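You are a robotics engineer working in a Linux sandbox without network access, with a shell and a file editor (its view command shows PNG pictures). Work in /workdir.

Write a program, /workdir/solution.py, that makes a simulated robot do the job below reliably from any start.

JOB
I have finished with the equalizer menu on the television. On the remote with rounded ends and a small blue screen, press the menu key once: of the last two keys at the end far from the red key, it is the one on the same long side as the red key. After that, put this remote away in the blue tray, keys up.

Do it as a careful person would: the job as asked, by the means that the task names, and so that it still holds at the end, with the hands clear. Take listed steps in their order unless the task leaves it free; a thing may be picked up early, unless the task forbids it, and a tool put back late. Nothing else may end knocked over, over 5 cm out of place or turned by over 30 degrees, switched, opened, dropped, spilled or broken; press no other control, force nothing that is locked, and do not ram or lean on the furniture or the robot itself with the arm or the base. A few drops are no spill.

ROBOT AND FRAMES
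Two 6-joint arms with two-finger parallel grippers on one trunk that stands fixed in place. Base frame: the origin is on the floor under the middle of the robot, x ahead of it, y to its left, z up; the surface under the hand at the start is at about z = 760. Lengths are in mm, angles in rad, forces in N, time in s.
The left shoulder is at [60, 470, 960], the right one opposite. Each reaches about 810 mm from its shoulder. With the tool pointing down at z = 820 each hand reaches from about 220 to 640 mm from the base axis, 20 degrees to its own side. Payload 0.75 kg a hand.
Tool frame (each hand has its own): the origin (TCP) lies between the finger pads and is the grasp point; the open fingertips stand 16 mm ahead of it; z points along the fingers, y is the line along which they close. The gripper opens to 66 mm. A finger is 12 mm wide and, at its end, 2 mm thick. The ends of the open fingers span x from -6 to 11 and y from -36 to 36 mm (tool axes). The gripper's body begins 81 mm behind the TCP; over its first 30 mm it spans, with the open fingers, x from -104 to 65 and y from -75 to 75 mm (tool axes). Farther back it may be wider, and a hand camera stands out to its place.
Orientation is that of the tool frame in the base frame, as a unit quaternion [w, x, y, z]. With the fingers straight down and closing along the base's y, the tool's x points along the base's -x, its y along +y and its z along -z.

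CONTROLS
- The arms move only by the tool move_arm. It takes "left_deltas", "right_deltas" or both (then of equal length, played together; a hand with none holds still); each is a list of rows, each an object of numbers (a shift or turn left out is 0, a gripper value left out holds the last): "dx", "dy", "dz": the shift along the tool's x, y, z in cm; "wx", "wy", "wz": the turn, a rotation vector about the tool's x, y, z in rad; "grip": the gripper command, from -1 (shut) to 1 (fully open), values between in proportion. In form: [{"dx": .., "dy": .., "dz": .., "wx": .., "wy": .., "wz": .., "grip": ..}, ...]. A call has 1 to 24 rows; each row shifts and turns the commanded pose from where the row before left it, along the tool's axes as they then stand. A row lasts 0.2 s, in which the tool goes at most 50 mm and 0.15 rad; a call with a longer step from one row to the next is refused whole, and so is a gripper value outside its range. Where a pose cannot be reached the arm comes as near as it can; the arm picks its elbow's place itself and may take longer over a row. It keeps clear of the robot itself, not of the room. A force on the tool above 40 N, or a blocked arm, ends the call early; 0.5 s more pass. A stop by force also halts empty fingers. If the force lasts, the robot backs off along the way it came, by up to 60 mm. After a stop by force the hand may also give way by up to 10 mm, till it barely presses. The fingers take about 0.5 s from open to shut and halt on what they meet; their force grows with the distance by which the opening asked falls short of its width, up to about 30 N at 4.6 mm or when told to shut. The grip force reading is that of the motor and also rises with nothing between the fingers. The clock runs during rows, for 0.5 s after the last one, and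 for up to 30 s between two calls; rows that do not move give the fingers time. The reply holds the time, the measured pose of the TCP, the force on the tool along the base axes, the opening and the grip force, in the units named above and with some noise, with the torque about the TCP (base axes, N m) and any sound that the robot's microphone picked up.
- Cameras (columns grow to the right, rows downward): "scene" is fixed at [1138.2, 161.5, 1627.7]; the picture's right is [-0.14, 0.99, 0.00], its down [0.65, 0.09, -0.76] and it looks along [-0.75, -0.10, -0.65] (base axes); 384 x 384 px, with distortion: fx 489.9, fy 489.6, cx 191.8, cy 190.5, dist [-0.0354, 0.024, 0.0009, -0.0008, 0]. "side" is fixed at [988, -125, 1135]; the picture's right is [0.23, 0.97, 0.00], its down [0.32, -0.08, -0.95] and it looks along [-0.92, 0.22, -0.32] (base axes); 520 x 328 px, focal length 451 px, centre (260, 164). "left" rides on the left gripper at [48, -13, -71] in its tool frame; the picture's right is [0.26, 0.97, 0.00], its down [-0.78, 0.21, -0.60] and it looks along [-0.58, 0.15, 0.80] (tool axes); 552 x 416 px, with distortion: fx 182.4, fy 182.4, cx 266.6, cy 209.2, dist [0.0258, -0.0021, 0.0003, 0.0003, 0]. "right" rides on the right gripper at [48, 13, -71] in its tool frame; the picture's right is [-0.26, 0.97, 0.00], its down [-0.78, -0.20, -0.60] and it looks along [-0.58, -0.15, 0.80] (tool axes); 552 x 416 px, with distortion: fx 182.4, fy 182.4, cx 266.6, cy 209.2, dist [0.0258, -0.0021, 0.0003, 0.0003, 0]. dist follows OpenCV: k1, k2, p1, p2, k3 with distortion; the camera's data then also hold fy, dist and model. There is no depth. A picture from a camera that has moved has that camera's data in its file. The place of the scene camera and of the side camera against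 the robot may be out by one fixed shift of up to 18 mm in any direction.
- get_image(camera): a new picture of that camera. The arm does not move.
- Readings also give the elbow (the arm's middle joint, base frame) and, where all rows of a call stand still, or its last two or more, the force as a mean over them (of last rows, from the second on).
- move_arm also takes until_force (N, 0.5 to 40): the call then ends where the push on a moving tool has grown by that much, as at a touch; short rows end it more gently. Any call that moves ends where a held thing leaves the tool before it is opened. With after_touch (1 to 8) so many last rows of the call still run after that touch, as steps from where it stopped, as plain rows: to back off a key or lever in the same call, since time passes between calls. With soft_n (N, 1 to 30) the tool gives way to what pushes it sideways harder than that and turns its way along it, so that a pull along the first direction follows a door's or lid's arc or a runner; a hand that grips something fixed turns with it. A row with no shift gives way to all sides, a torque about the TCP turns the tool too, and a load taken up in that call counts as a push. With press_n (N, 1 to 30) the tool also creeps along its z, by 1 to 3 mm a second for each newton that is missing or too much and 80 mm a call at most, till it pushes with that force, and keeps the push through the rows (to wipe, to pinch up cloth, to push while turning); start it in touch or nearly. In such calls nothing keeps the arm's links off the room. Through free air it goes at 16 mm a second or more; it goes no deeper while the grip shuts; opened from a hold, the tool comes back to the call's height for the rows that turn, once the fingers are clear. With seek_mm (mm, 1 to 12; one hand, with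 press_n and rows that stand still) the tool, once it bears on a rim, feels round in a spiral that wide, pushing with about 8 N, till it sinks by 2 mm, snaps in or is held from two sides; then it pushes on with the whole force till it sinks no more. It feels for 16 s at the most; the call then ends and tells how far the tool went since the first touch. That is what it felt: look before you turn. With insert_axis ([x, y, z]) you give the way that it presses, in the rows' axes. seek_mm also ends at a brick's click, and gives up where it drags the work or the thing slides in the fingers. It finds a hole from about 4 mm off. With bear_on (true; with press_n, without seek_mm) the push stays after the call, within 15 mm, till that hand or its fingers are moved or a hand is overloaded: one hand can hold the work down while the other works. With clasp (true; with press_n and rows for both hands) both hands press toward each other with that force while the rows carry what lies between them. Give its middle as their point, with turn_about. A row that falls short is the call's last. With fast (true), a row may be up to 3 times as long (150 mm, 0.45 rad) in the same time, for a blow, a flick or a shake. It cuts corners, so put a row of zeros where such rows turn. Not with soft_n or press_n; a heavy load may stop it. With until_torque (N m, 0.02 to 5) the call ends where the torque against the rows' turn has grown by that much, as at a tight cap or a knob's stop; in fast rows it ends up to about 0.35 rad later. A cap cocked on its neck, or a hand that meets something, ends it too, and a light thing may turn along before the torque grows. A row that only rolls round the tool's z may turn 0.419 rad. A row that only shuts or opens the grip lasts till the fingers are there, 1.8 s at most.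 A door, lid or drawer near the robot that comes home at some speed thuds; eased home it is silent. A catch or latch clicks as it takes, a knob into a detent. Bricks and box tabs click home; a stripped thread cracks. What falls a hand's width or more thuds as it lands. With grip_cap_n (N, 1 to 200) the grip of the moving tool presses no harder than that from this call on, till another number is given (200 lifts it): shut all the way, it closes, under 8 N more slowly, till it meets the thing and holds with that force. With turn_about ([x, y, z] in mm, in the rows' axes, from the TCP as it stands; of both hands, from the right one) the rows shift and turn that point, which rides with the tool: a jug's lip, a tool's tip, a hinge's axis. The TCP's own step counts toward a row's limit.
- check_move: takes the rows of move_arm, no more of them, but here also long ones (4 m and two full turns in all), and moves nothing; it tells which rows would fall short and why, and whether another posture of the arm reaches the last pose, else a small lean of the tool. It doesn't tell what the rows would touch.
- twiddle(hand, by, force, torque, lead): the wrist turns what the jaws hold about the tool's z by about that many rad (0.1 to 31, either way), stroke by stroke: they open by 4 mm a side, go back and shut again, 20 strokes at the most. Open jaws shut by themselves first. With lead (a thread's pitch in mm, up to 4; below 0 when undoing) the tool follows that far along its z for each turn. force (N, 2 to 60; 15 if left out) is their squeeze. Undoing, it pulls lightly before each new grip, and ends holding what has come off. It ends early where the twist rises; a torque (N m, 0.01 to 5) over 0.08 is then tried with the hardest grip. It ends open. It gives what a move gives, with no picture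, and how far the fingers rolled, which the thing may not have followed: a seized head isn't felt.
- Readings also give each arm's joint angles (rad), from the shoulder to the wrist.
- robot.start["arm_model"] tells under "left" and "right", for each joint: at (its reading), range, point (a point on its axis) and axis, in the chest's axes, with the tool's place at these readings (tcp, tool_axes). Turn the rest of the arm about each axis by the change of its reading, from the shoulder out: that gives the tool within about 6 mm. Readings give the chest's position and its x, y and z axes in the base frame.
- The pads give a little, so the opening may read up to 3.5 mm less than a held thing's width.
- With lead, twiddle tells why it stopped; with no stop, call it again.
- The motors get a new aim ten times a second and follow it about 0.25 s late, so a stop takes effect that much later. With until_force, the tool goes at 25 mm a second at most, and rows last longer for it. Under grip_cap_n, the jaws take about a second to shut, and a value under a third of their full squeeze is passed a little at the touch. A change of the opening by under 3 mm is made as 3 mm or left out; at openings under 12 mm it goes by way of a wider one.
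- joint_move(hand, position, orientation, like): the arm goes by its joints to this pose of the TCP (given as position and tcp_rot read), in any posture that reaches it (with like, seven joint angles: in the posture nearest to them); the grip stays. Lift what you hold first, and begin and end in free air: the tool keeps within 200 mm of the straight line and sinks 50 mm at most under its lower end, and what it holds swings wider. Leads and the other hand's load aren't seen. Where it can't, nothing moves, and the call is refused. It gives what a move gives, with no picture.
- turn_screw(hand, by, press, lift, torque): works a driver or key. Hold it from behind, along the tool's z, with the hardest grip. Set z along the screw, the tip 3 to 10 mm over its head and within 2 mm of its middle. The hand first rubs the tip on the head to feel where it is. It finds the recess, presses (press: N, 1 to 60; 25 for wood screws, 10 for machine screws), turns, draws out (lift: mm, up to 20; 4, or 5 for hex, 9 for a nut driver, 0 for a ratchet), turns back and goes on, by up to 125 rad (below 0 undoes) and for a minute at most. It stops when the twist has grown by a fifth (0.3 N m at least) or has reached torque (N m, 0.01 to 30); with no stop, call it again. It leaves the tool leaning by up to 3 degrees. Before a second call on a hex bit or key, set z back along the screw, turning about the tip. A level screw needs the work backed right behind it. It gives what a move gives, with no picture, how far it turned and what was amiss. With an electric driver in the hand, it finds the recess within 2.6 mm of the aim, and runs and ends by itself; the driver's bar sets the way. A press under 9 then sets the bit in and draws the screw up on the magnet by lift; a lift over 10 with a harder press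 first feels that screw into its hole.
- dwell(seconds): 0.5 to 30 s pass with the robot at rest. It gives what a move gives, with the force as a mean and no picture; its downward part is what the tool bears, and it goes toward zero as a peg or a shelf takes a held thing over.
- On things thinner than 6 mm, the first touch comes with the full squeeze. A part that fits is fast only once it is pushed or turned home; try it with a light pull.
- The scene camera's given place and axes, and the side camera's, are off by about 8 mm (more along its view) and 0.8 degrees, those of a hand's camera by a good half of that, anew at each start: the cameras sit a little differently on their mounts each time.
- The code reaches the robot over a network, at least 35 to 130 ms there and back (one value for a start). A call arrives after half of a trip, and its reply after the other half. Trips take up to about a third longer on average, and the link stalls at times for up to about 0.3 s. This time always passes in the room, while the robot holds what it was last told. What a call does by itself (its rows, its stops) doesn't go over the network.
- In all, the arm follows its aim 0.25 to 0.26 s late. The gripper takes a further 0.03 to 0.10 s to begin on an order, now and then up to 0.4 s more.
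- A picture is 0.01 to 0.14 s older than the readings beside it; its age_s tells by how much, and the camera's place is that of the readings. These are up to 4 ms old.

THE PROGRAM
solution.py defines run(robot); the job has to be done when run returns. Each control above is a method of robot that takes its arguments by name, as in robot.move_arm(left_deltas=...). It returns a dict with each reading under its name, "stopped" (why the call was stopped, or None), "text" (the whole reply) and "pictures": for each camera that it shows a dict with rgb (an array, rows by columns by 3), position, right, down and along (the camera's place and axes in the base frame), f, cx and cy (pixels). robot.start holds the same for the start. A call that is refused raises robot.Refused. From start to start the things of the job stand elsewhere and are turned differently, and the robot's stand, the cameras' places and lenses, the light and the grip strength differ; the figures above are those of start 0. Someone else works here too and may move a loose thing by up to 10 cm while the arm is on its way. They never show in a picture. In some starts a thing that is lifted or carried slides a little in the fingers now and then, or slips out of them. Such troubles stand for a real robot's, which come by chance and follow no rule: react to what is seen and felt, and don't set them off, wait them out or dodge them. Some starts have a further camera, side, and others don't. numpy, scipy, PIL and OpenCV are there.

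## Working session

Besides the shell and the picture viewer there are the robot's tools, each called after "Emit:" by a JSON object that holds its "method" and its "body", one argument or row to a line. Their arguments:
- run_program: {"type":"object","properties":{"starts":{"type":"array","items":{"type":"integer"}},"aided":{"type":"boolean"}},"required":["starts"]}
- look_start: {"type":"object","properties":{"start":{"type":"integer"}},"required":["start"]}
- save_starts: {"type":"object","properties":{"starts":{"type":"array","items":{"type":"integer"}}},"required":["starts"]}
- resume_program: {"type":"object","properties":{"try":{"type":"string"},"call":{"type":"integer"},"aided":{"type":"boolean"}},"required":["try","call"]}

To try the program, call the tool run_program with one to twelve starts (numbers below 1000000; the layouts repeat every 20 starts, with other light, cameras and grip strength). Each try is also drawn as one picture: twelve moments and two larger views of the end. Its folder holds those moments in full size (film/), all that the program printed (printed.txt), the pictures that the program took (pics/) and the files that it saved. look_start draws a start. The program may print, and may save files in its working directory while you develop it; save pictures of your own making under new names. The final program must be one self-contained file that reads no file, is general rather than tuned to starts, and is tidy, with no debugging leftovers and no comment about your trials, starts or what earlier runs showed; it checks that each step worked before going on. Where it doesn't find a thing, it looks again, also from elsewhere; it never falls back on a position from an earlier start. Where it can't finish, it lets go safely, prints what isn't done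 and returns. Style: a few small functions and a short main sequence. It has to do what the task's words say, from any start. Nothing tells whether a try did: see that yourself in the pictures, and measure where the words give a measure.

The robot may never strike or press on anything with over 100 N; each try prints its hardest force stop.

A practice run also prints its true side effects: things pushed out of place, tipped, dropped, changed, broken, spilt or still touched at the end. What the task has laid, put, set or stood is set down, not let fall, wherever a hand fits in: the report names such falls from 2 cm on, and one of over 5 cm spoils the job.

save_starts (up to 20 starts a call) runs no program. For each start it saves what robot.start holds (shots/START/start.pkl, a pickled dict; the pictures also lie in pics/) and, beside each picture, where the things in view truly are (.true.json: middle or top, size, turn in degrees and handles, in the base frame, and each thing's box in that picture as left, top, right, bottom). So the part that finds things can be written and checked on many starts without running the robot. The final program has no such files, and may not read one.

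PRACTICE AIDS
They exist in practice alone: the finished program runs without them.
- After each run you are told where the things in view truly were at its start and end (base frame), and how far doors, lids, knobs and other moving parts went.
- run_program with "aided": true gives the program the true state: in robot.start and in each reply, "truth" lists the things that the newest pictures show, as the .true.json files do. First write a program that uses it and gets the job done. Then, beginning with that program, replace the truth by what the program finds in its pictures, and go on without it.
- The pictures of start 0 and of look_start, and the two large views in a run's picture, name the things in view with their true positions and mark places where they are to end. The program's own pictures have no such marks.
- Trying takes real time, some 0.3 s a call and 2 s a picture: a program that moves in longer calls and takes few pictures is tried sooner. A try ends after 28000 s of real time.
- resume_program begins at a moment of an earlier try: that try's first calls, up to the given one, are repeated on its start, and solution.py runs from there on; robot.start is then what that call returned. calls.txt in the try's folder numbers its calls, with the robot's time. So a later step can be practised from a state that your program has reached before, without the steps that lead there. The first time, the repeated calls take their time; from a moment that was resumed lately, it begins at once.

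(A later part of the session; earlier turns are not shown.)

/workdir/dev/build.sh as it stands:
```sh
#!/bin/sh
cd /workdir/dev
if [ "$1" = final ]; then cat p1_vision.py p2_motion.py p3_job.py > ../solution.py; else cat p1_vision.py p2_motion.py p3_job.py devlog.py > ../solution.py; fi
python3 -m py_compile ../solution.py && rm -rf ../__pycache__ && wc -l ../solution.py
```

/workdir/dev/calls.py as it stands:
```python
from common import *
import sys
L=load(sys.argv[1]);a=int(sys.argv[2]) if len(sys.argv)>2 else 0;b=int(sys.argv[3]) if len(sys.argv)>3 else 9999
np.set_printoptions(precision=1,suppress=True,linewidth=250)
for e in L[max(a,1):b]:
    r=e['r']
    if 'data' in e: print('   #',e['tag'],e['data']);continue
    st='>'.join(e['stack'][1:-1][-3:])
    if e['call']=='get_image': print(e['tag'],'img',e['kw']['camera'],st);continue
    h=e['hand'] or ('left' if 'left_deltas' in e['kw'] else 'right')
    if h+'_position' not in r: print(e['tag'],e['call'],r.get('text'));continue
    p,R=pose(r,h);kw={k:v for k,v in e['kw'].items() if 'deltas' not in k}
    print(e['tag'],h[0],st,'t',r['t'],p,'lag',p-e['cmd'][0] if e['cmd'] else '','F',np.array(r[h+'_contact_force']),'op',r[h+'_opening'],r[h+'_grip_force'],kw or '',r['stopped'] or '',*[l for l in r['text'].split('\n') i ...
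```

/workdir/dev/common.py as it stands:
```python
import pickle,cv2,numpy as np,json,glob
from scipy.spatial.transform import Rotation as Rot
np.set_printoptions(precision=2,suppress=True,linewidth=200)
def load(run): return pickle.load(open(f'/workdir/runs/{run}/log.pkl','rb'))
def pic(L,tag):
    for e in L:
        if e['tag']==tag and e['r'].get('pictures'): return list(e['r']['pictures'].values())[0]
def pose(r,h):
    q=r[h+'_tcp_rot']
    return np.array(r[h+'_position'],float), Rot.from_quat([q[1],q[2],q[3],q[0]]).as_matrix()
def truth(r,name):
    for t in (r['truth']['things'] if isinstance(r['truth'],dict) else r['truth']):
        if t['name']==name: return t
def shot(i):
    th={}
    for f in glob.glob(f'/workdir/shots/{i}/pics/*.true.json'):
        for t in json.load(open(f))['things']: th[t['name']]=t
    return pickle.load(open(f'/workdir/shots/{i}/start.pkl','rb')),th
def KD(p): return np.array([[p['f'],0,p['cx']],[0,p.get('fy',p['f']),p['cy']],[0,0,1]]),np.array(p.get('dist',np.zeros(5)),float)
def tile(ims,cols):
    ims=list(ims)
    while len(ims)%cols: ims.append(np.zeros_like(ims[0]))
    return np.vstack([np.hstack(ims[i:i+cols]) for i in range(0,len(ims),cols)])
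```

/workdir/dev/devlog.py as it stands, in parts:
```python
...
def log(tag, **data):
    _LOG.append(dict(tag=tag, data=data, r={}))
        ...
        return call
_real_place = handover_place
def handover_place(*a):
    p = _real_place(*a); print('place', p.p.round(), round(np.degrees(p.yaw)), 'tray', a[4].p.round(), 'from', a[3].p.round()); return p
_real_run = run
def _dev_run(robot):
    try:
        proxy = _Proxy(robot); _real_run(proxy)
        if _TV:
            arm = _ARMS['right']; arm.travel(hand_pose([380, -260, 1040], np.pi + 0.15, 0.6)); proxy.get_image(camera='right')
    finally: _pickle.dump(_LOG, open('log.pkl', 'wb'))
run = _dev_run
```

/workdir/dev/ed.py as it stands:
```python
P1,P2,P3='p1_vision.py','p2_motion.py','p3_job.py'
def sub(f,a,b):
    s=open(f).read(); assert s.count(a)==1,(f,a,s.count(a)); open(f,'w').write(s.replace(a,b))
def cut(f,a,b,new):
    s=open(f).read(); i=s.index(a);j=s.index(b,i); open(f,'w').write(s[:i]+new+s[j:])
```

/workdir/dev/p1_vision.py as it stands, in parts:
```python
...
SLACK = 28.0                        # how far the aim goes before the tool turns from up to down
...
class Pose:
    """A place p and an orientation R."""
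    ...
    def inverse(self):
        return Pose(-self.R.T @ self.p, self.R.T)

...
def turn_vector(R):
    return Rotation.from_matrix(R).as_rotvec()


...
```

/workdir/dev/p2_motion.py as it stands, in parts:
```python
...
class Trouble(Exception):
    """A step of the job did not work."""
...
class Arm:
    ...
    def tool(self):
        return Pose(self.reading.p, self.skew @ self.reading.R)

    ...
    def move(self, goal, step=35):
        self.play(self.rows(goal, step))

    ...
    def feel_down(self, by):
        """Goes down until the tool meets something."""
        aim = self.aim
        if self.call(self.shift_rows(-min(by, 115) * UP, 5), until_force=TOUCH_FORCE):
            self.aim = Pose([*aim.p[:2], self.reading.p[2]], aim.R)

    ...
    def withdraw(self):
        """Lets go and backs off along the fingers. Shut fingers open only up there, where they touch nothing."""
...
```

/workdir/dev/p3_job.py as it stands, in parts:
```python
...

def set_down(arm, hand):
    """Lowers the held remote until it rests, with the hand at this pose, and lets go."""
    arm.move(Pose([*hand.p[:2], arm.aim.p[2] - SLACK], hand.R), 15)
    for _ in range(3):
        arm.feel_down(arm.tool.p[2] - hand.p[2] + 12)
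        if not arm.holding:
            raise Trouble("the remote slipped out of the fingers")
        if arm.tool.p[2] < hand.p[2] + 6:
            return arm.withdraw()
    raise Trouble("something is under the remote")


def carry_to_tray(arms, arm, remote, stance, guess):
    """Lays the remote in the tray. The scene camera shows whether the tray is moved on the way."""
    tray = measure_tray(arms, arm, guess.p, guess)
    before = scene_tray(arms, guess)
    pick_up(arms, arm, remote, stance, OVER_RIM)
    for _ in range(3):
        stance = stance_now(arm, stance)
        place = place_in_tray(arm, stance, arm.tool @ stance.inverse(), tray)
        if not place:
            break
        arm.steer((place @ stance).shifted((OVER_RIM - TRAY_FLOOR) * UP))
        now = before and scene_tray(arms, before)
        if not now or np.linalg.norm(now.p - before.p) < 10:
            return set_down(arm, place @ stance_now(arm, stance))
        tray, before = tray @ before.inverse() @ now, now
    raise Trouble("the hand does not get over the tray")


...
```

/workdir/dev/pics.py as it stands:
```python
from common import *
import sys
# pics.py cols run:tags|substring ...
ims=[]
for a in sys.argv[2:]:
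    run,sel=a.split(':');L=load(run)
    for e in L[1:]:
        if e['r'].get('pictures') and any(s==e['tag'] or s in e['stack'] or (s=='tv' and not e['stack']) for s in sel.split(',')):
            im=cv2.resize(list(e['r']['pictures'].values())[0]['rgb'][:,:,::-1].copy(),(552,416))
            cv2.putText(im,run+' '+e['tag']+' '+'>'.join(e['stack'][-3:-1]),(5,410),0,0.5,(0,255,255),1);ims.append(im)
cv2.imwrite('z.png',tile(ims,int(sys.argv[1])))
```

Emit:
{"method": "run_program", "body": {
  "starts": [5,10,11,12,13,14,16,19]
}}

```text
start 5: the program ran to its end; ended at 80 s after 74 calls; force stops 0; side effects: none; picture: runs/010_start5/film.png
truly, at the start (base frame, mm): universal remote menu key middle [392.0, -166.0, 779.0], slid to -0.0 (shut 0.0, open 1.0); universal remote middle [386.0, -101.0, 769.0], turned 16.0 degrees; blue parts tray top [430.0, 130.0, 764.0], turned 0.0 degrees; universal remote quieter key middle [384.0, -148.0, 779.0], slid to -0.0 (shut 0.0, open 1.0); universal remote mute key middle [417.0, -159.0, 779.0], slid to -0.0 (shut 0.0, open 1.0); universal remote down key middle [398.0, -143.0, 779.0], slid to -0.0 (shut 0.0, open 1.0); universal remote left key middle [379.0, -132.0, 779.0], slid to -0.0 (shut 0.0, open 1.0); universal remote louder key middle [413.0, -139.0, 779.0], slid to -0.0 (shut 0.0, open 1.0); universal remote aspect key middle [375.0, -117.0, 779.0], slid to -0.0 (shut 0.0, open 1.0); universal remote right key middle [408.0, -124.0, 779.0], slid to -0.0 (shut 0.0, open 1.0); universal remote up key middle [389.0, -113.0, 779.0], slid to -0.0 (shut 0.0, open 1.0); universal remote av key middle [404.0, -108.0, 779.0], slid to -0.0 (shut 0.0, open 1.0); universal remote power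 key middle [353.0, -36.0, 779.0], slid to -0.0 (shut 0.0, open 1.0); universal remote source key middle [378.0, -28.0, 779.0], slid to -0.0 (shut 0.0, open 1.0); parts tray middle [430.0, 130.0, 785.0], turned 0.0 degrees; light pen plug middle [536.0, -299.0, 767.0], turned 0.0 degrees
truly, at the end (base frame, mm): universal remote menu key middle [429.0, 64.0, 783.0], slid to -0.0 (shut 0.0, open 1.0); universal remote middle [441.0, 128.0, 773.0], turned 1.0 degrees; blue parts tray top [430.0, 130.0, 764.0], turned 0.0 degrees; universal remote power key middle [427.0, 200.0, 783.0], slid to -0.0 (shut 0.0, open 1.0); universal remote source key middle [453.0, 200.0, 783.0], slid to -0.0 (shut 0.0, open 1.0); universal remote up key middle [441.0, 116.0, 783.0], slid to -0.0 (shut 0.0, open 1.0); universal remote aspect key middle [426.0, 116.0, 783.0], slid to -0.0 (shut 0.0, open 1.0); universal remote av key middle [456.0, 116.0, 783.0], slid to -0.0 (shut 0.0, open 1.0); parts tray middle [430.0, 130.0, 785.0], turned 0.0 degrees; universal remote left key middle [426.0, 100.0, 783.0], slid to -0.0 (shut 0.0, open 1.0); universal remote right key middle [456.0, 100.0, 783.0], slid to -0.0 (shut 0.0, open 1.0); universal remote down key middle [441.0, 84.0, 783.0], slid to -0.0 (shut 0.0, open 1.0); universal remote quieter key middle [426.0, 84.0, 783.0], slid to -0.0 (shut 0.0, open 1.0); universal remote louder key middle [456.0, 84.0, 783.0], slid to -0.0 (shut 0.0, open 1.0); universal remote mute key middle [455.0, 64.0, 783.0], slid to -0.0 (shut 0.0, open 1.0); power adapter middle [648.0, 153.0, 811.0], turned -78.0 degrees
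truly, parts that move: universal remote menu key slides from 0 (shut) to 1 (open) mm: -0 at the start, -0 to -0 on the way, -0 at the end; universal remote quieter key slides from 0 (shut) to 1 (open) mm: -0 at the start, -0 to -0 on the way, -0 at the end; universal remote mute key slides from 0 (shut) to 1 (open) mm: -0 at the start, -0 to -0 on the way, -0 at the end; universal remote down key slides from 0 (shut) to 1 (open) mm: -0 at the start, -0 to -0 on the way, -0 at the end; universal remote left key slides from 0 (shut) to 1 (open) mm: -0 at the start, -0 to -0 on the way, -0 at the end; universal remote louder key slides from 0 (shut) to 1 (open) mm: -0 at the start, -0 to -0 on the way, -0 at the end; universal remote aspect key slides from 0 (shut) to 1 (open) mm: -0 at the start, -0 to -0 on the way, -0 at the end; universal remote right key slides from 0 (shut) to 1 (open) mm: -0 at the start, -0 to -0 on the way, -0 at the end
place [320. -72. 777.] 15 tray [435. 135. 772.] from [ 387. -100.  777.]
Done: the menu key is pressed once and the remote lies in the tray.

start 10: the program ran to its end; ended at 104 s after 94 calls; force stops 0; side effects: none; picture: runs/010_start10/film.png
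truly, at the start (base frame, mm): universal remote menu key middle [442.0, -172.0, 779.0], slid to -0.0 (shut 0.0, open 1.0); universal remote middle [424.0, -109.0, 769.0], turned 27.0 degrees; blue parts tray top [430.0, 130.0, 764.0], turned 0.0 degrees; universal remote quieter key middle [431.0, -155.0, 779.0], slid to -0.0 (shut 0.0, open 1.0); universal remote left key middle [423.0, -141.0, 779.0], slid to -0.0 (shut 0.0, open 1.0); universal remote aspect key middle [416.0, -127.0, 779.0], slid to -0.0 (shut 0.0, open 1.0); universal remote down key middle [444.0, -148.0, 779.0], slid to -0.0 (shut 0.0, open 1.0); universal remote up key middle [429.0, -120.0, 779.0], slid to -0.0 (shut 0.0, open 1.0); universal remote mute key middle [465.0, -160.0, 779.0], slid to -0.0 (shut 0.0, open 1.0); universal remote louder key middle [457.0, -141.0, 779.0], slid to -0.0 (shut 0.0, open 1.0); parts tray middle [430.0, 130.0, 785.0], turned 0.0 degrees; universal remote right key middle [450.0, -127.0, 779.0], slid to -0.0 (shut 0.0, open 1.0); universal remote av key middle [443.0, -113.0, 779.0], slid to -0.0 (shut 0.0, open 1.0); universal remote source key middle [403.0, -39.0, 779.0], slid to -0.0 (shut 0.0, open 1.0); universal remote power key middle [380.0, -51.0, 779.0], slid to -0.0 (shut 0.0, open 1.0); light pen plug middle [536.0, -299.0, 767.0], turned 0.0 degrees
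truly, at the end (base frame, mm): universal remote menu key middle [416.0, 61.0, 783.0], slid to -0.0 (shut 0.0, open 1.0); universal remote middle [429.0, 125.0, 773.0], turned 0.0 degrees; blue parts tray top [430.0, 130.0, 764.0], turned 0.0 degrees; universal remote power key middle [416.0, 197.0, 783.0], slid to -0.0 (shut 0.0, open 1.0); universal remote source key middle [442.0, 197.0, 783.0], slid to -0.0 (shut 0.0, open 1.0); universal remote up key middle [429.0, 113.0, 783.0], slid to -0.0 (shut 0.0, open 1.0); universal remote aspect key middle [414.0, 113.0, 783.0], slid to -0.0 (shut 0.0, open 1.0); universal remote av key middle [444.0, 113.0, 783.0], slid to -0.0 (shut 0.0, open 1.0); parts tray middle [430.0, 130.0, 785.0], turned 0.0 degrees; universal remote left key middle [414.0, 97.0, 783.0], slid to -0.0 (shut 0.0, open 1.0); universal remote right key middle [444.0, 97.0, 783.0], slid to -0.0 (shut 0.0, open 1.0); universal remote down key middle [429.0, 81.0, 783.0], slid to -0.0 (shut 0.0, open 1.0); universal remote quieter key middle [414.0, 81.0, 783.0], slid to -0.0 (shut 0.0, open 1.0); universal remote louder key middle [444.0, 81.0, 783.0], slid to -0.0 (shut 0.0, open 1.0); universal remote mute key middle [442.0, 61.0, 783.0], slid to -0.0 (shut 0.0, open 1.0); power adapter middle [648.0, 153.0, 811.0], turned -78.0 degrees
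truly, parts that move: universal remote menu key slides from 0 (shut) to 1 (open) mm: -0 at the start, -0 to -0 on the way, -0 at the end; universal remote quieter key slides from 0 (shut) to 1 (open) mm: -0 at the start, -0 to -0 on the way, -0 at the end; universal remote left key slides from 0 (shut) to 1 (open) mm: -0 at the start, -0 to -0 on the way, -0 at the end; universal remote aspect key slides from 0 (shut) to 1 (open) mm: -0 at the start, -0 to -0 on the way, -0 at the end; universal remote down key slides from 0 (shut) to 1 (open) mm: -0 at the start, -0 to -0 on the way, -0 at the end; universal remote up key slides from 0 (shut) to 1 (open) mm: -0 at the start, -0 to -0 on the way, -0 at the end; universal remote mute key slides from 0 (shut) to 1 (open) mm: -0 at the start, -0 to -0 on the way, -0 at the end; universal remote louder key slides from 0 (shut) to 1 (open) mm: -0 at the start, -0 to -0 on the way, -0 at the end
place [338. -66. 782.] 26 tray [441. 134. 757.] from [ 428. -112.  782.]
Trying again: stopped in row 3 (left hand): the held thing left the tool; the commanded pose is now the measured one
Done: the menu key is pressed once and the remote lies in the tray.

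start 11: the program ran to its end; ended at 81 s after 74 calls; force stops 0; side effects: none; picture: runs/010_start11/film.png
truly, at the start (base frame, mm): universal remote menu key middle [437.0, -180.0, 779.0], slid to -0.0 (shut 0.0, open 1.0); universal remote middle [402.0, -125.0, 769.0], turned 44.0 degrees; blue parts tray top [430.0, 130.0, 764.0], turned 0.0 degrees; universal remote left key middle [411.0, -156.0, 779.0], slid to -0.0 (shut 0.0, open 1.0); universal remote quieter key middle [422.0, -167.0, 779.0], slid to -0.0 (shut 0.0, open 1.0); universal remote aspect key middle [400.0, -144.0, 779.0], slid to -0.0 (shut 0.0, open 1.0); universal remote down key middle [433.0, -157.0, 779.0], slid to -0.0 (shut 0.0, open 1.0); universal remote up key middle [410.0, -134.0, 779.0], slid to -0.0 (shut 0.0, open 1.0); universal remote right key middle [432.0, -135.0, 779.0], slid to -0.0 (shut 0.0, open 1.0); universal remote louder key middle [443.0, -146.0, 779.0], slid to -0.0 (shut 0.0, open 1.0); universal remote av key middle [421.0, -123.0, 779.0], slid to -0.0 (shut 0.0, open 1.0); universal remote mute key middle [456.0, -162.0, 779.0], slid to -0.0 (shut 0.0, open 1.0); universal remote power key middle [342.0, -83.0, 779.0], slid to -0.0 (shut 0.0, open 1.0); universal remote source key middle [361.0, -64.0, 779.0], slid to -0.0 (shut 0.0, open 1.0); light pen plug middle [536.0, -299.0, 767.0], turned 0.0 degrees; parts tray middle [430.0, 130.0, 785.0], turned 0.0 degrees
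truly, at the end (base frame, mm): universal remote menu key middle [434.0, 63.0, 783.0], slid to -0.0 (shut 0.0, open 1.0); universal remote middle [445.0, 127.0, 773.0], turned 2.0 degrees; blue parts tray top [430.0, 130.0, 764.0], turned 0.0 degrees; universal remote power key middle [430.0, 199.0, 783.0], slid to -0.0 (shut 0.0, open 1.0); universal remote source key middle [456.0, 200.0, 783.0], slid to -0.0 (shut 0.0, open 1.0); universal remote up key middle [445.0, 115.0, 783.0], slid to -0.0 (shut 0.0, open 1.0); universal remote aspect key middle [430.0, 115.0, 783.0], slid to -0.0 (shut 0.0, open 1.0); universal remote av key middle [460.0, 116.0, 783.0], slid to -0.0 (shut 0.0, open 1.0); parts tray middle [430.0, 130.0, 785.0], turned 0.0 degrees; universal remote left key middle [431.0, 99.0, 783.0], slid to -0.0 (shut 0.0, open 1.0); universal remote right key middle [461.0, 100.0, 783.0], slid to -0.0 (shut 0.0, open 1.0); universal remote down key middle [447.0, 83.0, 783.0], slid to -0.0 (shut 0.0, open 1.0); universal remote quieter key middle [432.0, 83.0, 783.0], slid to -0.0 (shut 0.0, open 1.0); universal remote louder key middle [462.0, 84.0, 783.0], slid to -0.0 (shut 0.0, open 1.0); universal remote mute key middle [460.0, 64.0, 783.0], slid to -0.0 (shut 0.0, open 1.0); power adapter middle [648.0, 153.0, 811.0], turned -78.0 degrees
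truly, parts that move: universal remote menu key slides from 0 (shut) to 1 (open) mm: -0 at the start, -0 to -0 on the way, -0 at the end; universal remote left key slides from 0 (shut) to 1 (open) mm: -0 at the start, -0 to -0 on the way, -0 at the end; universal remote quieter key slides from 0 (shut) to 1 (open) mm: -0 at the start, -0 to -0 on the way, -0 at the end; universal remote aspect key slides from 0 (shut) to 1 (open) mm: -0 at the start, -0 to -0 on the way, -0 at the end; universal remote down key slides from 0 (shut) to 1 (open) mm: -0 at the start, -0 to -0 on the way, -0 at the end; universal remote up key slides from 0 (shut) to 1 (open) mm: -0 at the start, -0 to -0 on the way, -0 at the end; universal remote right key slides from 0 (shut) to 1 (open) mm: -0 at the start, -0 to -0 on the way, -0 at the end; universal remote louder key slides from 0 (shut) to 1 (open) mm: -0 at the start, -0 to -0 on the way, -0 at the end
place [344. -60. 778.] 43 tray [424. 140. 761.] from [ 395. -123.  778.]
Done: the menu key is pressed once and the remote lies in the tray.

start 12: the program ran to its end; ended at 77 s after 74 calls; force stops 0; side effects: none; picture: runs/010_start12/film.png
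truly, at the start (base frame, mm): universal remote menu key middle [449.0, -194.0, 779.0], slid to -0.0 (shut 0.0, open 1.0); universal remote middle [466.0, -131.0, 769.0], turned -3.0 degrees; blue parts tray top [430.0, 130.0, 764.0], turned 0.0 degrees; universal remote quieter key middle [449.0, -174.0, 779.0], slid to -0.0 (shut 0.0, open 1.0); universal remote left key middle [449.0, -158.0, 779.0], slid to -0.0 (shut 0.0, open 1.0); universal remote aspect key middle [450.0, -142.0, 779.0], slid to -0.0 (shut 0.0, open 1.0); universal remote down key middle [464.0, -175.0, 779.0], slid to -0.0 (shut 0.0, open 1.0); universal remote mute key middle [475.0, -196.0, 779.0], slid to -0.0 (shut 0.0, open 1.0); universal remote up key middle [465.0, -143.0, 779.0], slid to -0.0 (shut 0.0, open 1.0); universal remote louder key middle [478.0, -176.0, 779.0], slid to -0.0 (shut 0.0, open 1.0); parts tray middle [430.0, 130.0, 785.0], turned 0.0 degrees; universal remote right key middle [479.0, -160.0, 779.0], slid to -0.0 (shut 0.0, open 1.0); universal remote av key middle [480.0, -144.0, 779.0], slid to -0.0 (shut 0.0, open 1.0); universal remote power key middle [457.0, -58.0, 779.0], slid to -0.0 (shut 0.0, open 1.0); universal remote source key middle [483.0, -60.0, 779.0], slid to -0.0 (shut 0.0, open 1.0); light pen plug middle [536.0, -299.0, 767.0], turned 0.0 degrees
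truly, at the end (base frame, mm): universal remote menu key middle [423.0, 57.0, 783.0], slid to -0.0 (shut 0.0, open 1.0); universal remote middle [436.0, 121.0, 773.0], turned 0.0 degrees; blue parts tray top [430.0, 130.0, 764.0], turned 0.0 degrees; universal remote power key middle [423.0, 193.0, 783.0], slid to -0.0 (shut 0.0, open 1.0); universal remote source key middle [449.0, 193.0, 783.0], slid to -0.0 (shut 0.0, open 1.0); universal remote up key middle [436.0, 109.0, 783.0], slid to -0.0 (shut 0.0, open 1.0); universal remote aspect key middle [421.0, 109.0, 783.0], slid to -0.0 (shut 0.0, open 1.0); universal remote av key middle [451.0, 109.0, 783.0], slid to -0.0 (shut 0.0, open 1.0); parts tray middle [430.0, 130.0, 785.0], turned 0.0 degrees; universal remote left key middle [421.0, 93.0, 783.0], slid to -0.0 (shut 0.0, open 1.0); universal remote right key middle [451.0, 93.0, 783.0], slid to -0.0 (shut 0.0, open 1.0); universal remote down key middle [436.0, 77.0, 783.0], slid to -0.0 (shut 0.0, open 1.0); universal remote quieter key middle [421.0, 77.0, 783.0], slid to -0.0 (shut 0.0, open 1.0); universal remote louder key middle [451.0, 77.0, 783.0], slid to -0.0 (shut 0.0, open 1.0); universal remote mute key middle [449.0, 57.0, 783.0], slid to -0.0 (shut 0.0, open 1.0); power adapter middle [648.0, 153.0, 811.0], turned -78.0 degrees
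truly, parts that move: universal remote menu key slides from 0 (shut) to 1 (open) mm: -0 at the start, -0 to -0 on the way, -0 at the end; universal remote quieter key slides from 0 (shut) to 1 (open) mm: -0 at the start, -0 to -0 on the way, -0 at the end; universal remote left key slides from 0 (shut) to 1 (open) mm: -0 at the start, -0 to -0 on the way, -0 at the end; universal remote aspect key slides from 0 (shut) to 1 (open) mm: -0 at the start, -0 to -0 on the way, -0 at the end; universal remote down key slides from 0 (shut) to 1 (open) mm: -0 at the start, -0 to -0 on the way, -0 at the end; universal remote mute key slides from 0 (shut) to 1 (open) mm: -0 at the start, -0 to -0 on the way, -0 at the end; universal remote up key slides from 0 (shut) to 1 (open) mm: -0 at the start, -0 to -0 on the way, -0 at the end; universal remote louder key slides from 0 (shut) to 1 (open) mm: -0 at the start, -0 to -0 on the way, -0 at the end
place [326. -72. 781.] 15 tray [443. 135. 767.] from [ 462. -131.  781.]
Done: the menu key is pressed once and the remote lies in the tray.

start 13: the program ran to its end; ended at 77 s after 74 calls; force stops 0; side effects: none; picture: runs/010_start13/film.png
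truly, at the start (base frame, mm): universal remote menu key middle [440.0, -159.0, 779.0], slid to -0.0 (shut 0.0, open 1.0); universal remote middle [404.0, -104.0, 769.0], turned 45.0 degrees; blue parts tray top [430.0, 130.0, 764.0], turned 0.0 degrees; parts tray middle [430.0, 130.0, 785.0], turned 0.0 degrees; universal remote aspect key middle [402.0, -123.0, 779.0], slid to -0.0 (shut 0.0, open 1.0); universal remote power key middle [344.0, -62.0, 779.0], slid to -0.0 (shut 0.0, open 1.0); universal remote left key middle [413.0, -135.0, 779.0], slid to -0.0 (shut 0.0, open 1.0); universal remote up key middle [412.0, -113.0, 779.0], slid to -0.0 (shut 0.0, open 1.0); universal remote quieter key middle [424.0, -146.0, 779.0], slid to -0.0 (shut 0.0, open 1.0); universal remote source key middle [362.0, -44.0, 779.0], slid to -0.0 (shut 0.0, open 1.0); universal remote av key middle [423.0, -102.0, 779.0], slid to -0.0 (shut 0.0, open 1.0); universal remote down key middle [435.0, -135.0, 779.0], slid to -0.0 (shut 0.0, open 1.0); universal remote right key middle [434.0, -113.0, 779.0], slid to -0.0 (shut 0.0, open 1.0); universal remote louder key middle [446.0, -125.0, 779.0], slid to -0.0 (shut 0.0, open 1.0); universal remote mute key middle [458.0, -140.0, 779.0], slid to -0.0 (shut 0.0, open 1.0); power adapter middle [648.0, 153.0, 811.0], turned -78.0 degrees
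truly, at the end (base frame, mm): universal remote menu key middle [428.0, 56.0, 783.0], slid to -0.0 (shut 0.0, open 1.0); universal remote middle [441.0, 120.0, 773.0], turned 1.0 degrees; blue parts tray top [430.0, 130.0, 764.0], turned 0.0 degrees; universal remote source key middle [453.0, 192.0, 783.0], slid to -0.0 (shut 0.0, open 1.0); universal remote power key middle [427.0, 192.0, 783.0], slid to -0.0 (shut 0.0, open 1.0); universal remote up key middle [441.0, 108.0, 783.0], slid to -0.0 (shut 0.0, open 1.0); universal remote av key middle [456.0, 108.0, 783.0], slid to -0.0 (shut 0.0, open 1.0); universal remote aspect key middle [426.0, 108.0, 783.0], slid to -0.0 (shut 0.0, open 1.0); parts tray middle [430.0, 130.0, 785.0], turned 0.0 degrees; universal remote right key middle [456.0, 92.0, 783.0], slid to -0.0 (shut 0.0, open 1.0); universal remote left key middle [426.0, 92.0, 783.0], slid to -0.0 (shut 0.0, open 1.0); universal remote down key middle [441.0, 76.0, 783.0], slid to -0.0 (shut 0.0, open 1.0); universal remote louder key middle [456.0, 76.0, 783.0], slid to -0.0 (shut 0.0, open 1.0); universal remote quieter key middle [426.0, 76.0, 783.0], slid to -0.0 (shut 0.0, open 1.0); universal remote mute key middle [454.0, 56.0, 783.0], slid to -0.0 (shut 0.0, open 1.0); power adapter middle [648.0, 153.0, 811.0], turned -78.0 degrees
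truly, parts that move: universal remote menu key slides from 0 (shut) to 1 (open) mm: -0 at the start, -0 to -0 on the way, -0 at the end; universal remote aspect key slides from 0 (shut) to 1 (open) mm: -0 at the start, -0 to -0 on the way, -0 at the end; universal remote power key slides from 0 (shut) to 1 (open) mm: -0 at the start, -0 to -0 on the way, -0 at the end; universal remote left key slides from 0 (shut) to 1 (open) mm: -0 at the start, -0 to -0 on the way, -0 at the end; universal remote up key slides from 0 (shut) to 1 (open) mm: -0 at the start, -0 to -0 on the way, -0 at the end; universal remote quieter key slides from 0 (shut) to 1 (open) mm: -0 at the start, -0 to -0 on the way, -0 at the end; universal remote source key slides from 0 (shut) to 1 (open) mm: -0 at the start, -0 to -0 on the way, -0 at the end; universal remote av key slides from 0 (shut) to 1 (open) mm: -0 at the start, -0 to -0 on the way, -0 at the end
place [338. -66. 784.] 25 tray [448. 128. 759.] from [ 402. -112.  784.]
Done: the menu key is pressed once and the remote lies in the tray.

start 14: the program ran to its end; ended at 84 s after 76 calls; force stops 0; side effects: none; picture: runs/010_start14/film.png
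truly, at the start (base frame, mm): universal remote menu key middle [393.0, -138.0, 779.0], slid to -0.0 (shut 0.0, open 1.0); universal remote middle [450.0, -106.0, 769.0], turned -49.0 degrees; blue parts tray top [430.0, 130.0, 764.0], turned 0.0 degrees; parts tray middle [430.0, 130.0, 785.0], turned 0.0 degrees; universal remote mute key middle [410.0, -158.0, 779.0], slid to -0.0 (shut 0.0, open 1.0); universal remote louder key middle [427.0, -146.0, 779.0], slid to -0.0 (shut 0.0, open 1.0); universal remote down key middle [417.0, -135.0, 779.0], slid to -0.0 (shut 0.0, open 1.0); universal remote quieter key middle [407.0, -124.0, 779.0], slid to -0.0 (shut 0.0, open 1.0); universal remote right key middle [439.0, -136.0, 779.0], slid to -0.0 (shut 0.0, open 1.0); universal remote left key middle [419.0, -113.0, 779.0], slid to -0.0 (shut 0.0, open 1.0); universal remote av key middle [451.0, -125.0, 779.0], slid to -0.0 (shut 0.0, open 1.0); universal remote up key middle [441.0, -114.0, 779.0], slid to -0.0 (shut 0.0, open 1.0); universal remote aspect key middle [431.0, -103.0, 779.0], slid to -0.0 (shut 0.0, open 1.0); universal remote power key middle [496.0, -49.0, 779.0], slid to -0.0 (shut 0.0, open 1.0); universal remote source key middle [513.0, -68.0, 779.0], slid to -0.0 (shut 0.0, open 1.0); light pen plug middle [536.0, -299.0, 767.0], turned 0.0 degrees
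truly, at the end (base frame, mm): universal remote menu key middle [417.0, 57.0, 783.0], slid to -0.0 (shut 0.0, open 1.0); universal remote middle [432.0, 121.0, 773.0], turned -2.0 degrees; blue parts tray top [430.0, 130.0, 764.0], turned 0.0 degrees; universal remote power key middle [421.0, 193.0, 783.0], slid to -0.0 (shut 0.0, open 1.0); universal remote source key middle [447.0, 192.0, 783.0], slid to -0.0 (shut 0.0, open 1.0); parts tray middle [430.0, 130.0, 785.0], turned 0.0 degrees; universal remote up key middle [432.0, 109.0, 783.0], slid to -0.0 (shut 0.0, open 1.0); universal remote aspect key middle [417.0, 109.0, 783.0], slid to -0.0 (shut 0.0, open 1.0); universal remote av key middle [447.0, 108.0, 783.0], slid to -0.0 (shut 0.0, open 1.0); universal remote left key middle [416.0, 93.0, 783.0], slid to -0.0 (shut 0.0, open 1.0); universal remote right key middle [446.0, 92.0, 783.0], slid to -0.0 (shut 0.0, open 1.0); universal remote down key middle [431.0, 77.0, 783.0], slid to -0.0 (shut 0.0, open 1.0); universal remote quieter key middle [416.0, 77.0, 783.0], slid to -0.0 (shut 0.0, open 1.0); universal remote louder key middle [446.0, 76.0, 783.0], slid to -0.0 (shut 0.0, open 1.0); universal remote mute key middle [443.0, 56.0, 783.0], slid to -0.0 (shut 0.0, open 1.0); power adapter middle [648.0, 153.0, 811.0], turned -78.0 degrees
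truly, parts that move: universal remote menu key slides from 0 (shut) to 1 (open) mm: -0 at the start, -0 to -0 on the way, -0 at the end; universal remote mute key slides from 0 (shut) to 1 (open) mm: -0 at the start, -0 to -0 on the way, -0 at the end; universal remote louder key slides from 0 (shut) to 1 (open) mm: -0 at the start, -0 to -0 on the way, -0 at the end; universal remote down key slides from 0 (shut) to 1 (open) mm: -0 at the start, -0 to -0 on the way, -0 at the end; universal remote quieter key slides from 0 (shut) to 1 (open) mm: -0 at the start, -0 to -0 on the way, -0 at the end; universal remote right key slides from 0 (shut) to 1 (open) mm: -0 at the start, -0 to -0 on the way, -0 at the end; universal remote left key slides from 0 (shut) to 1 (open) mm: -0 at the start, -0 to -0 on the way, -0 at the end; universal remote av key slides from 0 (shut) to 1 (open) mm: -0 at the start, -0 to -0 on the way, -0 at the end
place [320. -90. 781.] 17 tray [433. 132. 763.] from [ 443. -110.  781.]
Done: the menu key is pressed once and the remote lies in the tray.

start 16: the program ran to its end; ended at 132 s after 108 calls; force stops 0; side effects: none; picture: runs/010_start16/film.png
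truly, at the start (base frame, mm): universal remote menu key middle [375.0, -160.0, 779.0], slid to -0.0 (shut 0.0, open 1.0); universal remote middle [405.0, -102.0, 769.0], turned -16.0 degrees; blue parts tray top [430.0, 130.0, 764.0], turned 0.0 degrees; parts tray middle [430.0, 130.0, 785.0], turned 0.0 degrees; universal remote quieter key middle [379.0, -140.0, 779.0], slid to -0.0 (shut 0.0, open 1.0); universal remote left key middle [383.0, -125.0, 779.0], slid to -0.0 (shut 0.0, open 1.0); universal remote down key middle [393.0, -144.0, 779.0], slid to -0.0 (shut 0.0, open 1.0); universal remote mute key middle [400.0, -167.0, 779.0], slid to -0.0 (shut 0.0, open 1.0); universal remote aspect key middle [387.0, -110.0, 779.0], slid to -0.0 (shut 0.0, open 1.0); universal remote louder key middle [408.0, -148.0, 779.0], slid to -0.0 (shut 0.0, open 1.0); universal remote up key middle [402.0, -114.0, 779.0], slid to -0.0 (shut 0.0, open 1.0); universal remote right key middle [412.0, -133.0, 779.0], slid to -0.0 (shut 0.0, open 1.0); universal remote power key middle [412.0, -29.0, 779.0], slid to -0.0 (shut 0.0, open 1.0); universal remote av key middle [416.0, -118.0, 779.0], slid to -0.0 (shut 0.0, open 1.0); universal remote source key middle [437.0, -36.0, 779.0], slid to -0.0 (shut 0.0, open 1.0); power adapter middle [648.0, 153.0, 811.0], turned -78.0 degrees
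truly, at the end (base frame, mm): universal remote menu key middle [412.0, 54.0, 783.0], slid to -0.0 (shut 0.0, open 1.0); universal remote middle [426.0, 118.0, 773.0], turned -2.0 degrees; blue parts tray top [430.0, 130.0, 764.0], turned 0.0 degrees; universal remote power key middle [415.0, 190.0, 783.0], slid to -0.0 (shut 0.0, open 1.0); universal remote source key middle [441.0, 190.0, 783.0], slid to -0.0 (shut 0.0, open 1.0); parts tray middle [430.0, 130.0, 785.0], turned 0.0 degrees; universal remote aspect key middle [411.0, 107.0, 783.0], slid to -0.0 (shut 0.0, open 1.0); universal remote up key middle [426.0, 106.0, 783.0], slid to -0.0 (shut 0.0, open 1.0); universal remote av key middle [441.0, 106.0, 783.0], slid to -0.0 (shut 0.0, open 1.0); universal remote left key middle [411.0, 91.0, 783.0], slid to -0.0 (shut 0.0, open 1.0); universal remote right key middle [441.0, 90.0, 783.0], slid to -0.0 (shut 0.0, open 1.0); universal remote quieter key middle [410.0, 75.0, 783.0], slid to -0.0 (shut 0.0, open 1.0); universal remote down key middle [425.0, 74.0, 783.0], slid to -0.0 (shut 0.0, open 1.0); universal remote louder key middle [440.0, 74.0, 783.0], slid to -0.0 (shut 0.0, open 1.0); universal remote mute key middle [438.0, 54.0, 783.0], slid to -0.0 (shut 0.0, open 1.0); power adapter middle [648.0, 153.0, 811.0], turned -78.0 degrees
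truly, parts that move: universal remote menu key slides from 0 (shut) to 1 (open) mm: -0 at the start, -0 to -0 on the way, -0 at the end; universal remote quieter key slides from 0 (shut) to 1 (open) mm: -0 at the start, -0 to -0 on the way, -0 at the end; universal remote left key slides from 0 (shut) to 1 (open) mm: -0 at the start, -0 to -0 on the way, -0 at the end; universal remote down key slides from 0 (shut) to 1 (open) mm: -0 at the start, -0 to -0 on the way, -0 at the end; universal remote mute key slides from 0 (shut) to 1 (open) mm: -0 at the start, -0 to -0 on the way, -0 at the end; universal remote aspect key slides from 0 (shut) to 1 (open) mm: -0 at the start, -0 to -0 on the way, -0 at the end; universal remote louder key slides from 0 (shut) to 1 (open) mm: -0 at the start, -0 to -0 on the way, -0 at the end; universal remote up key slides from 0 (shut) to 1 (open) mm: -0 at the start, -0 to -0 on the way, -0 at the end
place [320. -90. 787.] 12 tray [436. 132. 773.] from [ 399. -102.  787.]
Trying again: something is under the remote
Done: the menu key is pressed once and the remote lies in the tray.

start 19: the program ran to its end; ended at 76 s after 73 calls; force stops 0; side effects: none; picture: runs/010_start19/film.png
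truly, at the start (base frame, mm): universal remote menu key middle [353.0, -177.0, 779.0], slid to -0.0 (shut 0.0, open 1.0); universal remote middle [340.0, -113.0, 769.0], turned 23.0 degrees; blue parts tray top [380.0, 130.0, 764.0], turned 0.0 degrees; universal remote mute key middle [377.0, -167.0, 779.0], slid to -0.0 (shut 0.0, open 1.0); universal remote quieter key middle [344.0, -159.0, 779.0], slid to -0.0 (shut 0.0, open 1.0); universal remote down key middle [357.0, -154.0, 779.0], slid to -0.0 (shut 0.0, open 1.0); universal remote louder key middle [371.0, -148.0, 779.0], slid to -0.0 (shut 0.0, open 1.0); universal remote left key middle [337.0, -145.0, 779.0], slid to -0.0 (shut 0.0, open 1.0); universal remote right key middle [365.0, -133.0, 779.0], slid to -0.0 (shut 0.0, open 1.0); universal remote aspect key middle [331.0, -130.0, 779.0], slid to -0.0 (shut 0.0, open 1.0); universal remote up key middle [345.0, -124.0, 779.0], slid to -0.0 (shut 0.0, open 1.0); universal remote av key middle [358.0, -118.0, 779.0], slid to -0.0 (shut 0.0, open 1.0); light pen plug middle [486.0, -299.0, 767.0], turned 0.0 degrees; universal remote power key middle [300.0, -52.0, 779.0], slid to -0.0 (shut 0.0, open 1.0); universal remote source key middle [324.0, -42.0, 779.0], slid to -0.0 (shut 0.0, open 1.0); parts tray middle [380.0, 130.0, 785.0], turned 0.0 degrees
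truly, at the end (base frame, mm): universal remote menu key middle [384.0, 65.0, 783.0], slid to -0.0 (shut 0.0, open 1.0); universal remote middle [394.0, 130.0, 773.0], turned 3.0 degrees; blue parts tray top [380.0, 130.0, 764.0], turned 0.0 degrees; universal remote power key middle [377.0, 201.0, 783.0], slid to -0.0 (shut 0.0, open 1.0); universal remote source key middle [403.0, 202.0, 783.0], slid to -0.0 (shut 0.0, open 1.0); universal remote up key middle [394.0, 118.0, 783.0], slid to -0.0 (shut 0.0, open 1.0); universal remote aspect key middle [379.0, 117.0, 783.0], slid to -0.0 (shut 0.0, open 1.0); universal remote av key middle [409.0, 119.0, 783.0], slid to -0.0 (shut 0.0, open 1.0); parts tray middle [380.0, 130.0, 785.0], turned 0.0 degrees; universal remote left key middle [380.0, 101.0, 783.0], slid to -0.0 (shut 0.0, open 1.0); universal remote right key middle [410.0, 103.0, 783.0], slid to -0.0 (shut 0.0, open 1.0); universal remote down key middle [396.0, 86.0, 783.0], slid to -0.0 (shut 0.0, open 1.0); universal remote quieter key middle [381.0, 85.0, 783.0], slid to -0.0 (shut 0.0, open 1.0); universal remote louder key middle [411.0, 87.0, 783.0], slid to -0.0 (shut 0.0, open 1.0); universal remote mute key middle [410.0, 66.0, 783.0], slid to -0.0 (shut 0.0, open 1.0); power adapter middle [598.0, 153.0, 811.0], turned -78.0 degrees
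truly, parts that move: universal remote menu key slides from 0 (shut) to 1 (open) mm: -0 at the start, -0 to -0 on the way, -0 at the end; universal remote mute key slides from 0 (shut) to 1 (open) mm: -0 at the start, -0 to -0 on the way, -0 at the end; universal remote quieter key slides from 0 (shut) to 1 (open) mm: -0 at the start, -0 to -0 on the way, -0 at the end; universal remote down key slides from 0 (shut) to 1 (open) mm: -0 at the start, -0 to -0 on the way, -0 at the end; universal remote louder key slides from 0 (shut) to 1 (open) mm: -0 at the start, -0 to -0 on the way, -0 at the end; universal remote left key slides from 0 (shut) to 1 (open) mm: -0 at the start, -0 to -0 on the way, -0 at the end; universal remote right key slides from 0 (shut) to 1 (open) mm: -0 at the start, -0 to -0 on the way, -0 at the end; universal remote aspect key slides from 0 (shut) to 1 (open) mm: -0 at the start, -0 to -0 on the way, -0 at the end
place [314. -84. 780.] 28 tray [383. 145. 777.] from [ 337. -100.  780.]
Done: the menu key is pressed once and the remote lies in the tray.
```

```bash
cd /workdir/dev; python3 calls.py 010_start16 33 80 | grep -v img | grep -v close_in | cut -c1-190; echo; python3 calls.py 010_start10 58 72 | grep -v img | cut -c1-190; python3 pics.py 4 010_start5:tv 010_start10:tv 010_start11:tv 010_start12:tv 010_start13:tv 010_start14:tv 010_start16:tv 010_start19:tv; python3 -c "
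import cv2;i=cv2.imread('z.png');cv2.imwrite('z.png',cv2.resize(i,None,fx=.6,fy=.6,interpolation=cv2.INTER_AREA))"
```

```text
33 r pick_up>shift>play t 39.1 [409.5 -95.9 786.6] lag [2.2 3.3 9.6] F [3.1 3.4 4.9] op 65.8 0.0  
34 r hand_over>pick_up>grip t 40.6 [409.5 -95.9 785.8] lag [2.2 3.3 8.8] F [ 5.9  6.  10.1] op 49.7 25.8  
35 r steer>move>play t 41.5 [406.  -97.9 786.4] lag [ -3.5  -3.6 -10.8] F [-7.8 -9.2 -4.9] op 49.7 25.9  
36 r steer>move>play t 42.3 [403.2 -99.  792.9] lag [ -6.3  -4.7 -24. ] F [ -1.3  -3.  -11. ] op 49.7 26.1  
37 r steer>move>play t 43.2 [404.2 -97.8 807.7] lag [ -5.3  -3.5 -22.4] F [ -1.7  -2.3 -11.4] op 49.7 26.0  
38 r steer>move>play t 44.8 [318.3 -79.6 813. ] lag [  0.8  -1.8 -15.3] F [12.3 17.6 -7.9] op 49.7 25.8  
40 r set_down>move>play t 46.2 [321.8 -75.9 806.8] lag [4.2 2.  6.5] F [3.  3.7 4.5] op 49.7 26.1  
41 r hand_over>set_down>feel_down t 48.2 [322.2 -75.4 786.3] lag [ 4.6  2.5 19.3] F [3.  6.3 0.6] op 49.6 25.7 {'until_force': 6.5} stopped in row 7 (right hand): the force on the tool chang
42 r set_down>withdraw>grip t 49.3 [321.7 -76.1 786.3] lag [4.1 1.8 0. ] F [-1.2 -2.1  0.3] op 65.6 0.0  
43 r withdraw>shift>play t 50.7 [314.7 -82.6 904.3] lag [ -0.4  -4.1 -15.7] F [-0.9 -1.9 -8.8] op 65.6 0.1  
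46 r travel>move>play t 56.2 [ 333.  -327.4 1003.7] lag [ 3.   1.6 -6.3] F [14.4  7.1  3. ] op 65.6 0.1  
47 l travel>move>play t 58.1 [ 377.   139.8 1009.8] lag [ 1.5 -0.1 -0.2] F [-12.8  13.   -6.9] op 66.0 0.0  
50 l travel>move>play t 62.9 [312.7 -37.5 887.7] lag [ 1.4  2.8 -3.9] F [-8.1 16.5  0.3] op 66.0 0.1  
60 l pick_up>shift>play t 69.4 [320.3 -75.1 787.8] lag [ 1.1  3.3 -5. ] F [-8.9 18.   4.6] op 66.0 0.0  
61 l carry_to_tray>pick_up>grip t 71.0 [320.9 -77.2 788.1] lag [ 1.7  1.2 -4.7] F [-9.2 19.9  2.5] op 49.5 25.8  
62 l steer>move>play t 72.2 [318.6 -70.3 826.5] lag [ -2.2   5.5 -34.5] F [-0.8  1.7 -9.9] op 49.5 26.5  
63 l steer>move>play t 73.2 [318.9 -71.2 855.1] lag [ -1.9   4.6 -35.7] F [ -1.    2.2 -10.4] op 49.5 26.1  
65 l steer>move>play t 76.2 [423.  133.8 864.9] lag [ -3.2  -2.  -19.3] F [ 15.4 -10.6  -6.4] op 49.5 25.9  
68 l set_down>move>play t 78.3 [424.2 132.6 857.8] lag [-2.1 -3.   1.6] F [ 1.9 -2.6  5. ] op 49.5 25.8  
69 l carry_to_tray>set_down>feel_down t 82.2 [426.5 132.  790.8] lag [ 0.2 -3.6 20.1] F [-3.6  1.2 -2.6] op 49.5 26.2 {'until_force': 6.5} stopped in row 16 (left hand): the force on the too
70 l carry_to_tray>set_down>feel_down t 83.6 [428.  130.9 790.5] lag [ 1.7 -4.7 18.3] F [-6.8  3.9 -1.1] op 49.5 26.0 {'until_force': 6.5} stopped in row 4 (left hand): the force on the tool
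71 l carry_to_tray>set_down>feel_down t 85.0 [428.9 130.7 790.5] lag [ 2.6 -4.9 18.3] F [ 3.9 -3.4 -1.4] op 49.5 25.9 {'until_force': 6.5} stopped in row 4 (left hand): the force on the tool
72 l steer>move>play t 86.2 [428.1 132.2 836.5] lag [ -0.8   1.5 -19.8] F [ -0.8   2.4 -11. ] op 49.5 26.0  
73 l steer>move>play t 87.2 [426.5 130.4 855.5] lag [ -2.4  -0.3 -20.7] F [ -2.    1.3 -11. ] op 49.5 26.1  
74 l steer>move>play t 89.9 [322.1 -74.4 874.4] lag [ 1.3  1.4 -2.6] F [-11.4  20.7  -3.3] op 49.5 25.8  
75 l set_down>move>play t 90.9 [325.3 -77.2 853.5] lag [ 3.2 -2.8  4.5] F [ 2.8 -4.6  3.3] op 49.5 25.8  
76 l let_go>set_down>feel_down t 94.6 [325.5 -79.2 788.6] lag [ 3.4 -4.8 16.8] F [-2.4  5.6 -1.1] op 49.5 26.0 {'until_force': 6.5} stopped in row 15 (left hand): the force on the tool chang
77 l set_down>withdraw>grip t 95.7 [324.6 -77.9 788. ] lag [ 2.5 -3.5 -0.6] F [ 5.4 -9.1 -0.6] op 65.5 0.0  
78 l withdraw>shift>play t 97.1 [305.7 -37.1 906.3] lag [  2.1  -6.8 -13.7] F [  8.9 -17.8  -1.6] op 65.5 0.0  

58 l close_in>shift>play t 63.9 [339.2 -47.1 797.8] lag [3.3 2.1 0.4] F [-12.1  23.3   2. ] op 66.0 0.0  
60 l pick_up>shift>play t 65.2 [339.8 -48.4 779.3] lag [2.7 2.9 0.7] F [-11.7  20.9   2.7] op 66.0 0.0  
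61 l carry_to_tray>pick_up>grip t 66.8 [340.  -49.5 779.2] lag [2.9 1.8 0.6] F [-9.9 17.1  3.4] op 49.5 33.1  
62 l steer>move>play t 68.7 [339.3 -42.9 823. ] lag [ -0.8   6.8 -23.7] F [-4.4 10.7 -0.2] op 0.0 23.3  stopped in row 3 (left hand): the held thing left the tool; the commanded pose is now 
63 l withdraw>shift>play t 69.9 [328.2 -25.2 900.3] lag [ -2.6   0.3 -19.7] F [-1.8  3.5 -8.3] op 0.0 22.8  
64 l let_go>withdraw>grip t 71.1 [327.8 -25.2 901.3] lag [ -3.    0.3 -18.7] F [ 2.1 -2.9 -6.4] op 65.7 0.0  
67 l travel>move>play t 75.3 [ 385.7  139.4 1001.9] lag [ 0.7 -2.5 -8.1] F [ 16.2 -15.6   3.7] op 65.7 0.0  
70 l travel>move>play t 79.5 [324.7 -13.3 889.4] lag [0.5 4.8 3.8] F [-9.7 18.8 -1. ] op 65.7 0.0  
```

View /workdir/dev/z.png

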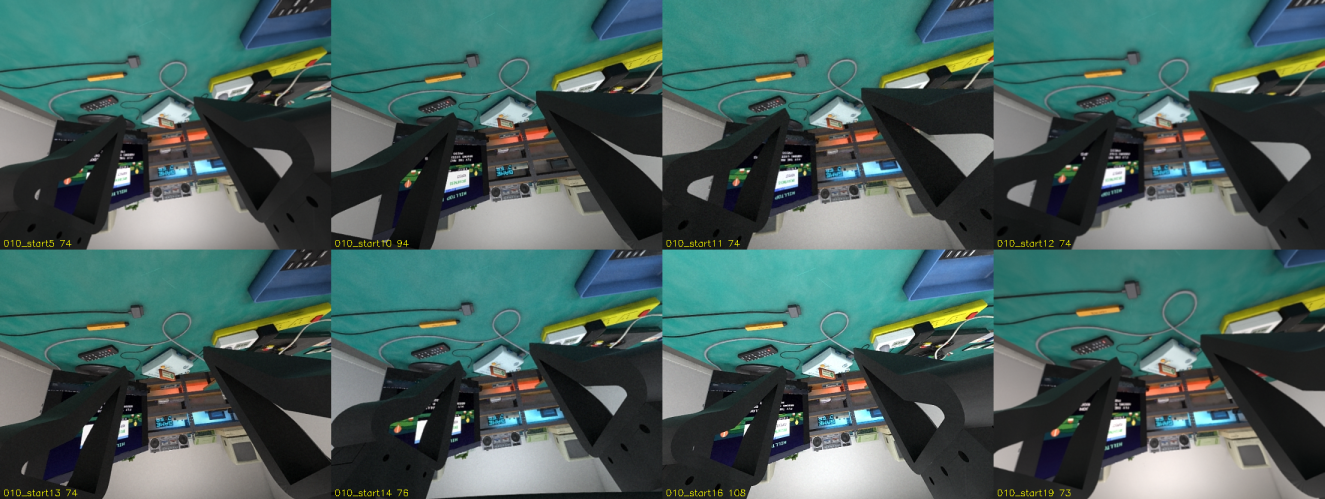

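```bash
cd /workdir/dev; python3 - <<'E'
from ed import *
cut(P3,'def set_down','def carry_to_tray','''def set_down(arm, hand):
    """Lowers the held remote until it sinks no more, with the hand at about this pose, and lets go."""
    arm.move(Pose([*hand.p[:2], arm.aim.p[2] - SLACK], hand.R), 15)
    for _ in range(5):
        height = arm.tool.p[2]
        arm.feel_down(max(height - hand.p[2], 0) + 28)
        if not arm.holding:
            raise Trouble("the remote slipped out of the fingers")
        if arm.tool.p[2] > height - 2:
            break
    if arm.tool.p[2] > hand.p[2] + 20:
        raise Trouble("something is under the remote")
    arm.withdraw()


''')
cut('devlog.py','_real_place = ','_real_run = run','''_real_place = handover_place
def handover_place(*a):
    p = _real_place(*a); log('place', p=p.p.round(), yaw=round(np.degrees(p.yaw)), tray=a[4].p.round(), src=a[3].p.round()); return p
_real_stance = stance_now
def stance_now(arm, stance):
    s = _real_stance(arm, stance); d = s @ stance.inverse()
    log('stance', shift=(s.p - stance.p).round(1), turn=np.degrees(turn_vector(d.R)).round(1), lost=s is stance); return s
_real_hover = hover
def hover(arms, arm, remote, stance):
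    s = _real_hover(arms, arm, remote, stance); log('hover', jump=(s.p - remote.p).round(), yaw=round(np.degrees(s.yaw - remote.yaw))); return s
_real_tray = scene_tray
def scene_tray(*a):
    t = _real_tray(*a); log('scene', p=t and t.p[:2].round()); return t
''')
E
cat > sm.py <<'E'
from common import *
import sys,os,re
np.set_printoptions(precision=1,suppress=True,linewidth=250)
for d in sorted(glob.glob(f'/workdir/runs/{sys.argv[1]}_start*'),key=lambda d:int(d.split('start')[-1])):
    run=os.path.basename(d);L=load(run);out=[];sc=[]
    for i,e in enumerate(L):
        if e['tag']=='stance' and (e['data']['lost'] or np.abs(e['data']['shift']).max()>4 or np.abs(e['data']['turn']).max()>3.5): out.append(f"{i}:stance{e['data']['shift']}{e['data']['turn']}{'LOST' if e['data']['lost'] else ''}")
        if e['tag']=='hover' and np.abs(e['data']['jump']).max()>20: out.append(f"{i}:jump{e['data']['jump']}{e['data']['yaw']}")
        if e['tag']=='scene': sc.append(e['data']['p'])
        if e.get('call')=='move_arm':
            if e['r']['stopped'] and 'until_force' not in e['kw']: out.append(f"{i}:STOP {e['stack'][-4]} {e['r']['stopped'][:50]}")
            h=re.findall(r'heard.*',e['r']['text'])
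            if h: out.append(f"{i}:{e['stack'][-2]} {h[0][:30]}")
    ok=[p for p in sc if p is not None]
    print(run,'scene drift',np.ptp(ok,axis=0) if ok else None,'none',len(sc)-len(ok),' | '.join(out))
E
./build.sh
```

```text
918 ../solution.py
```

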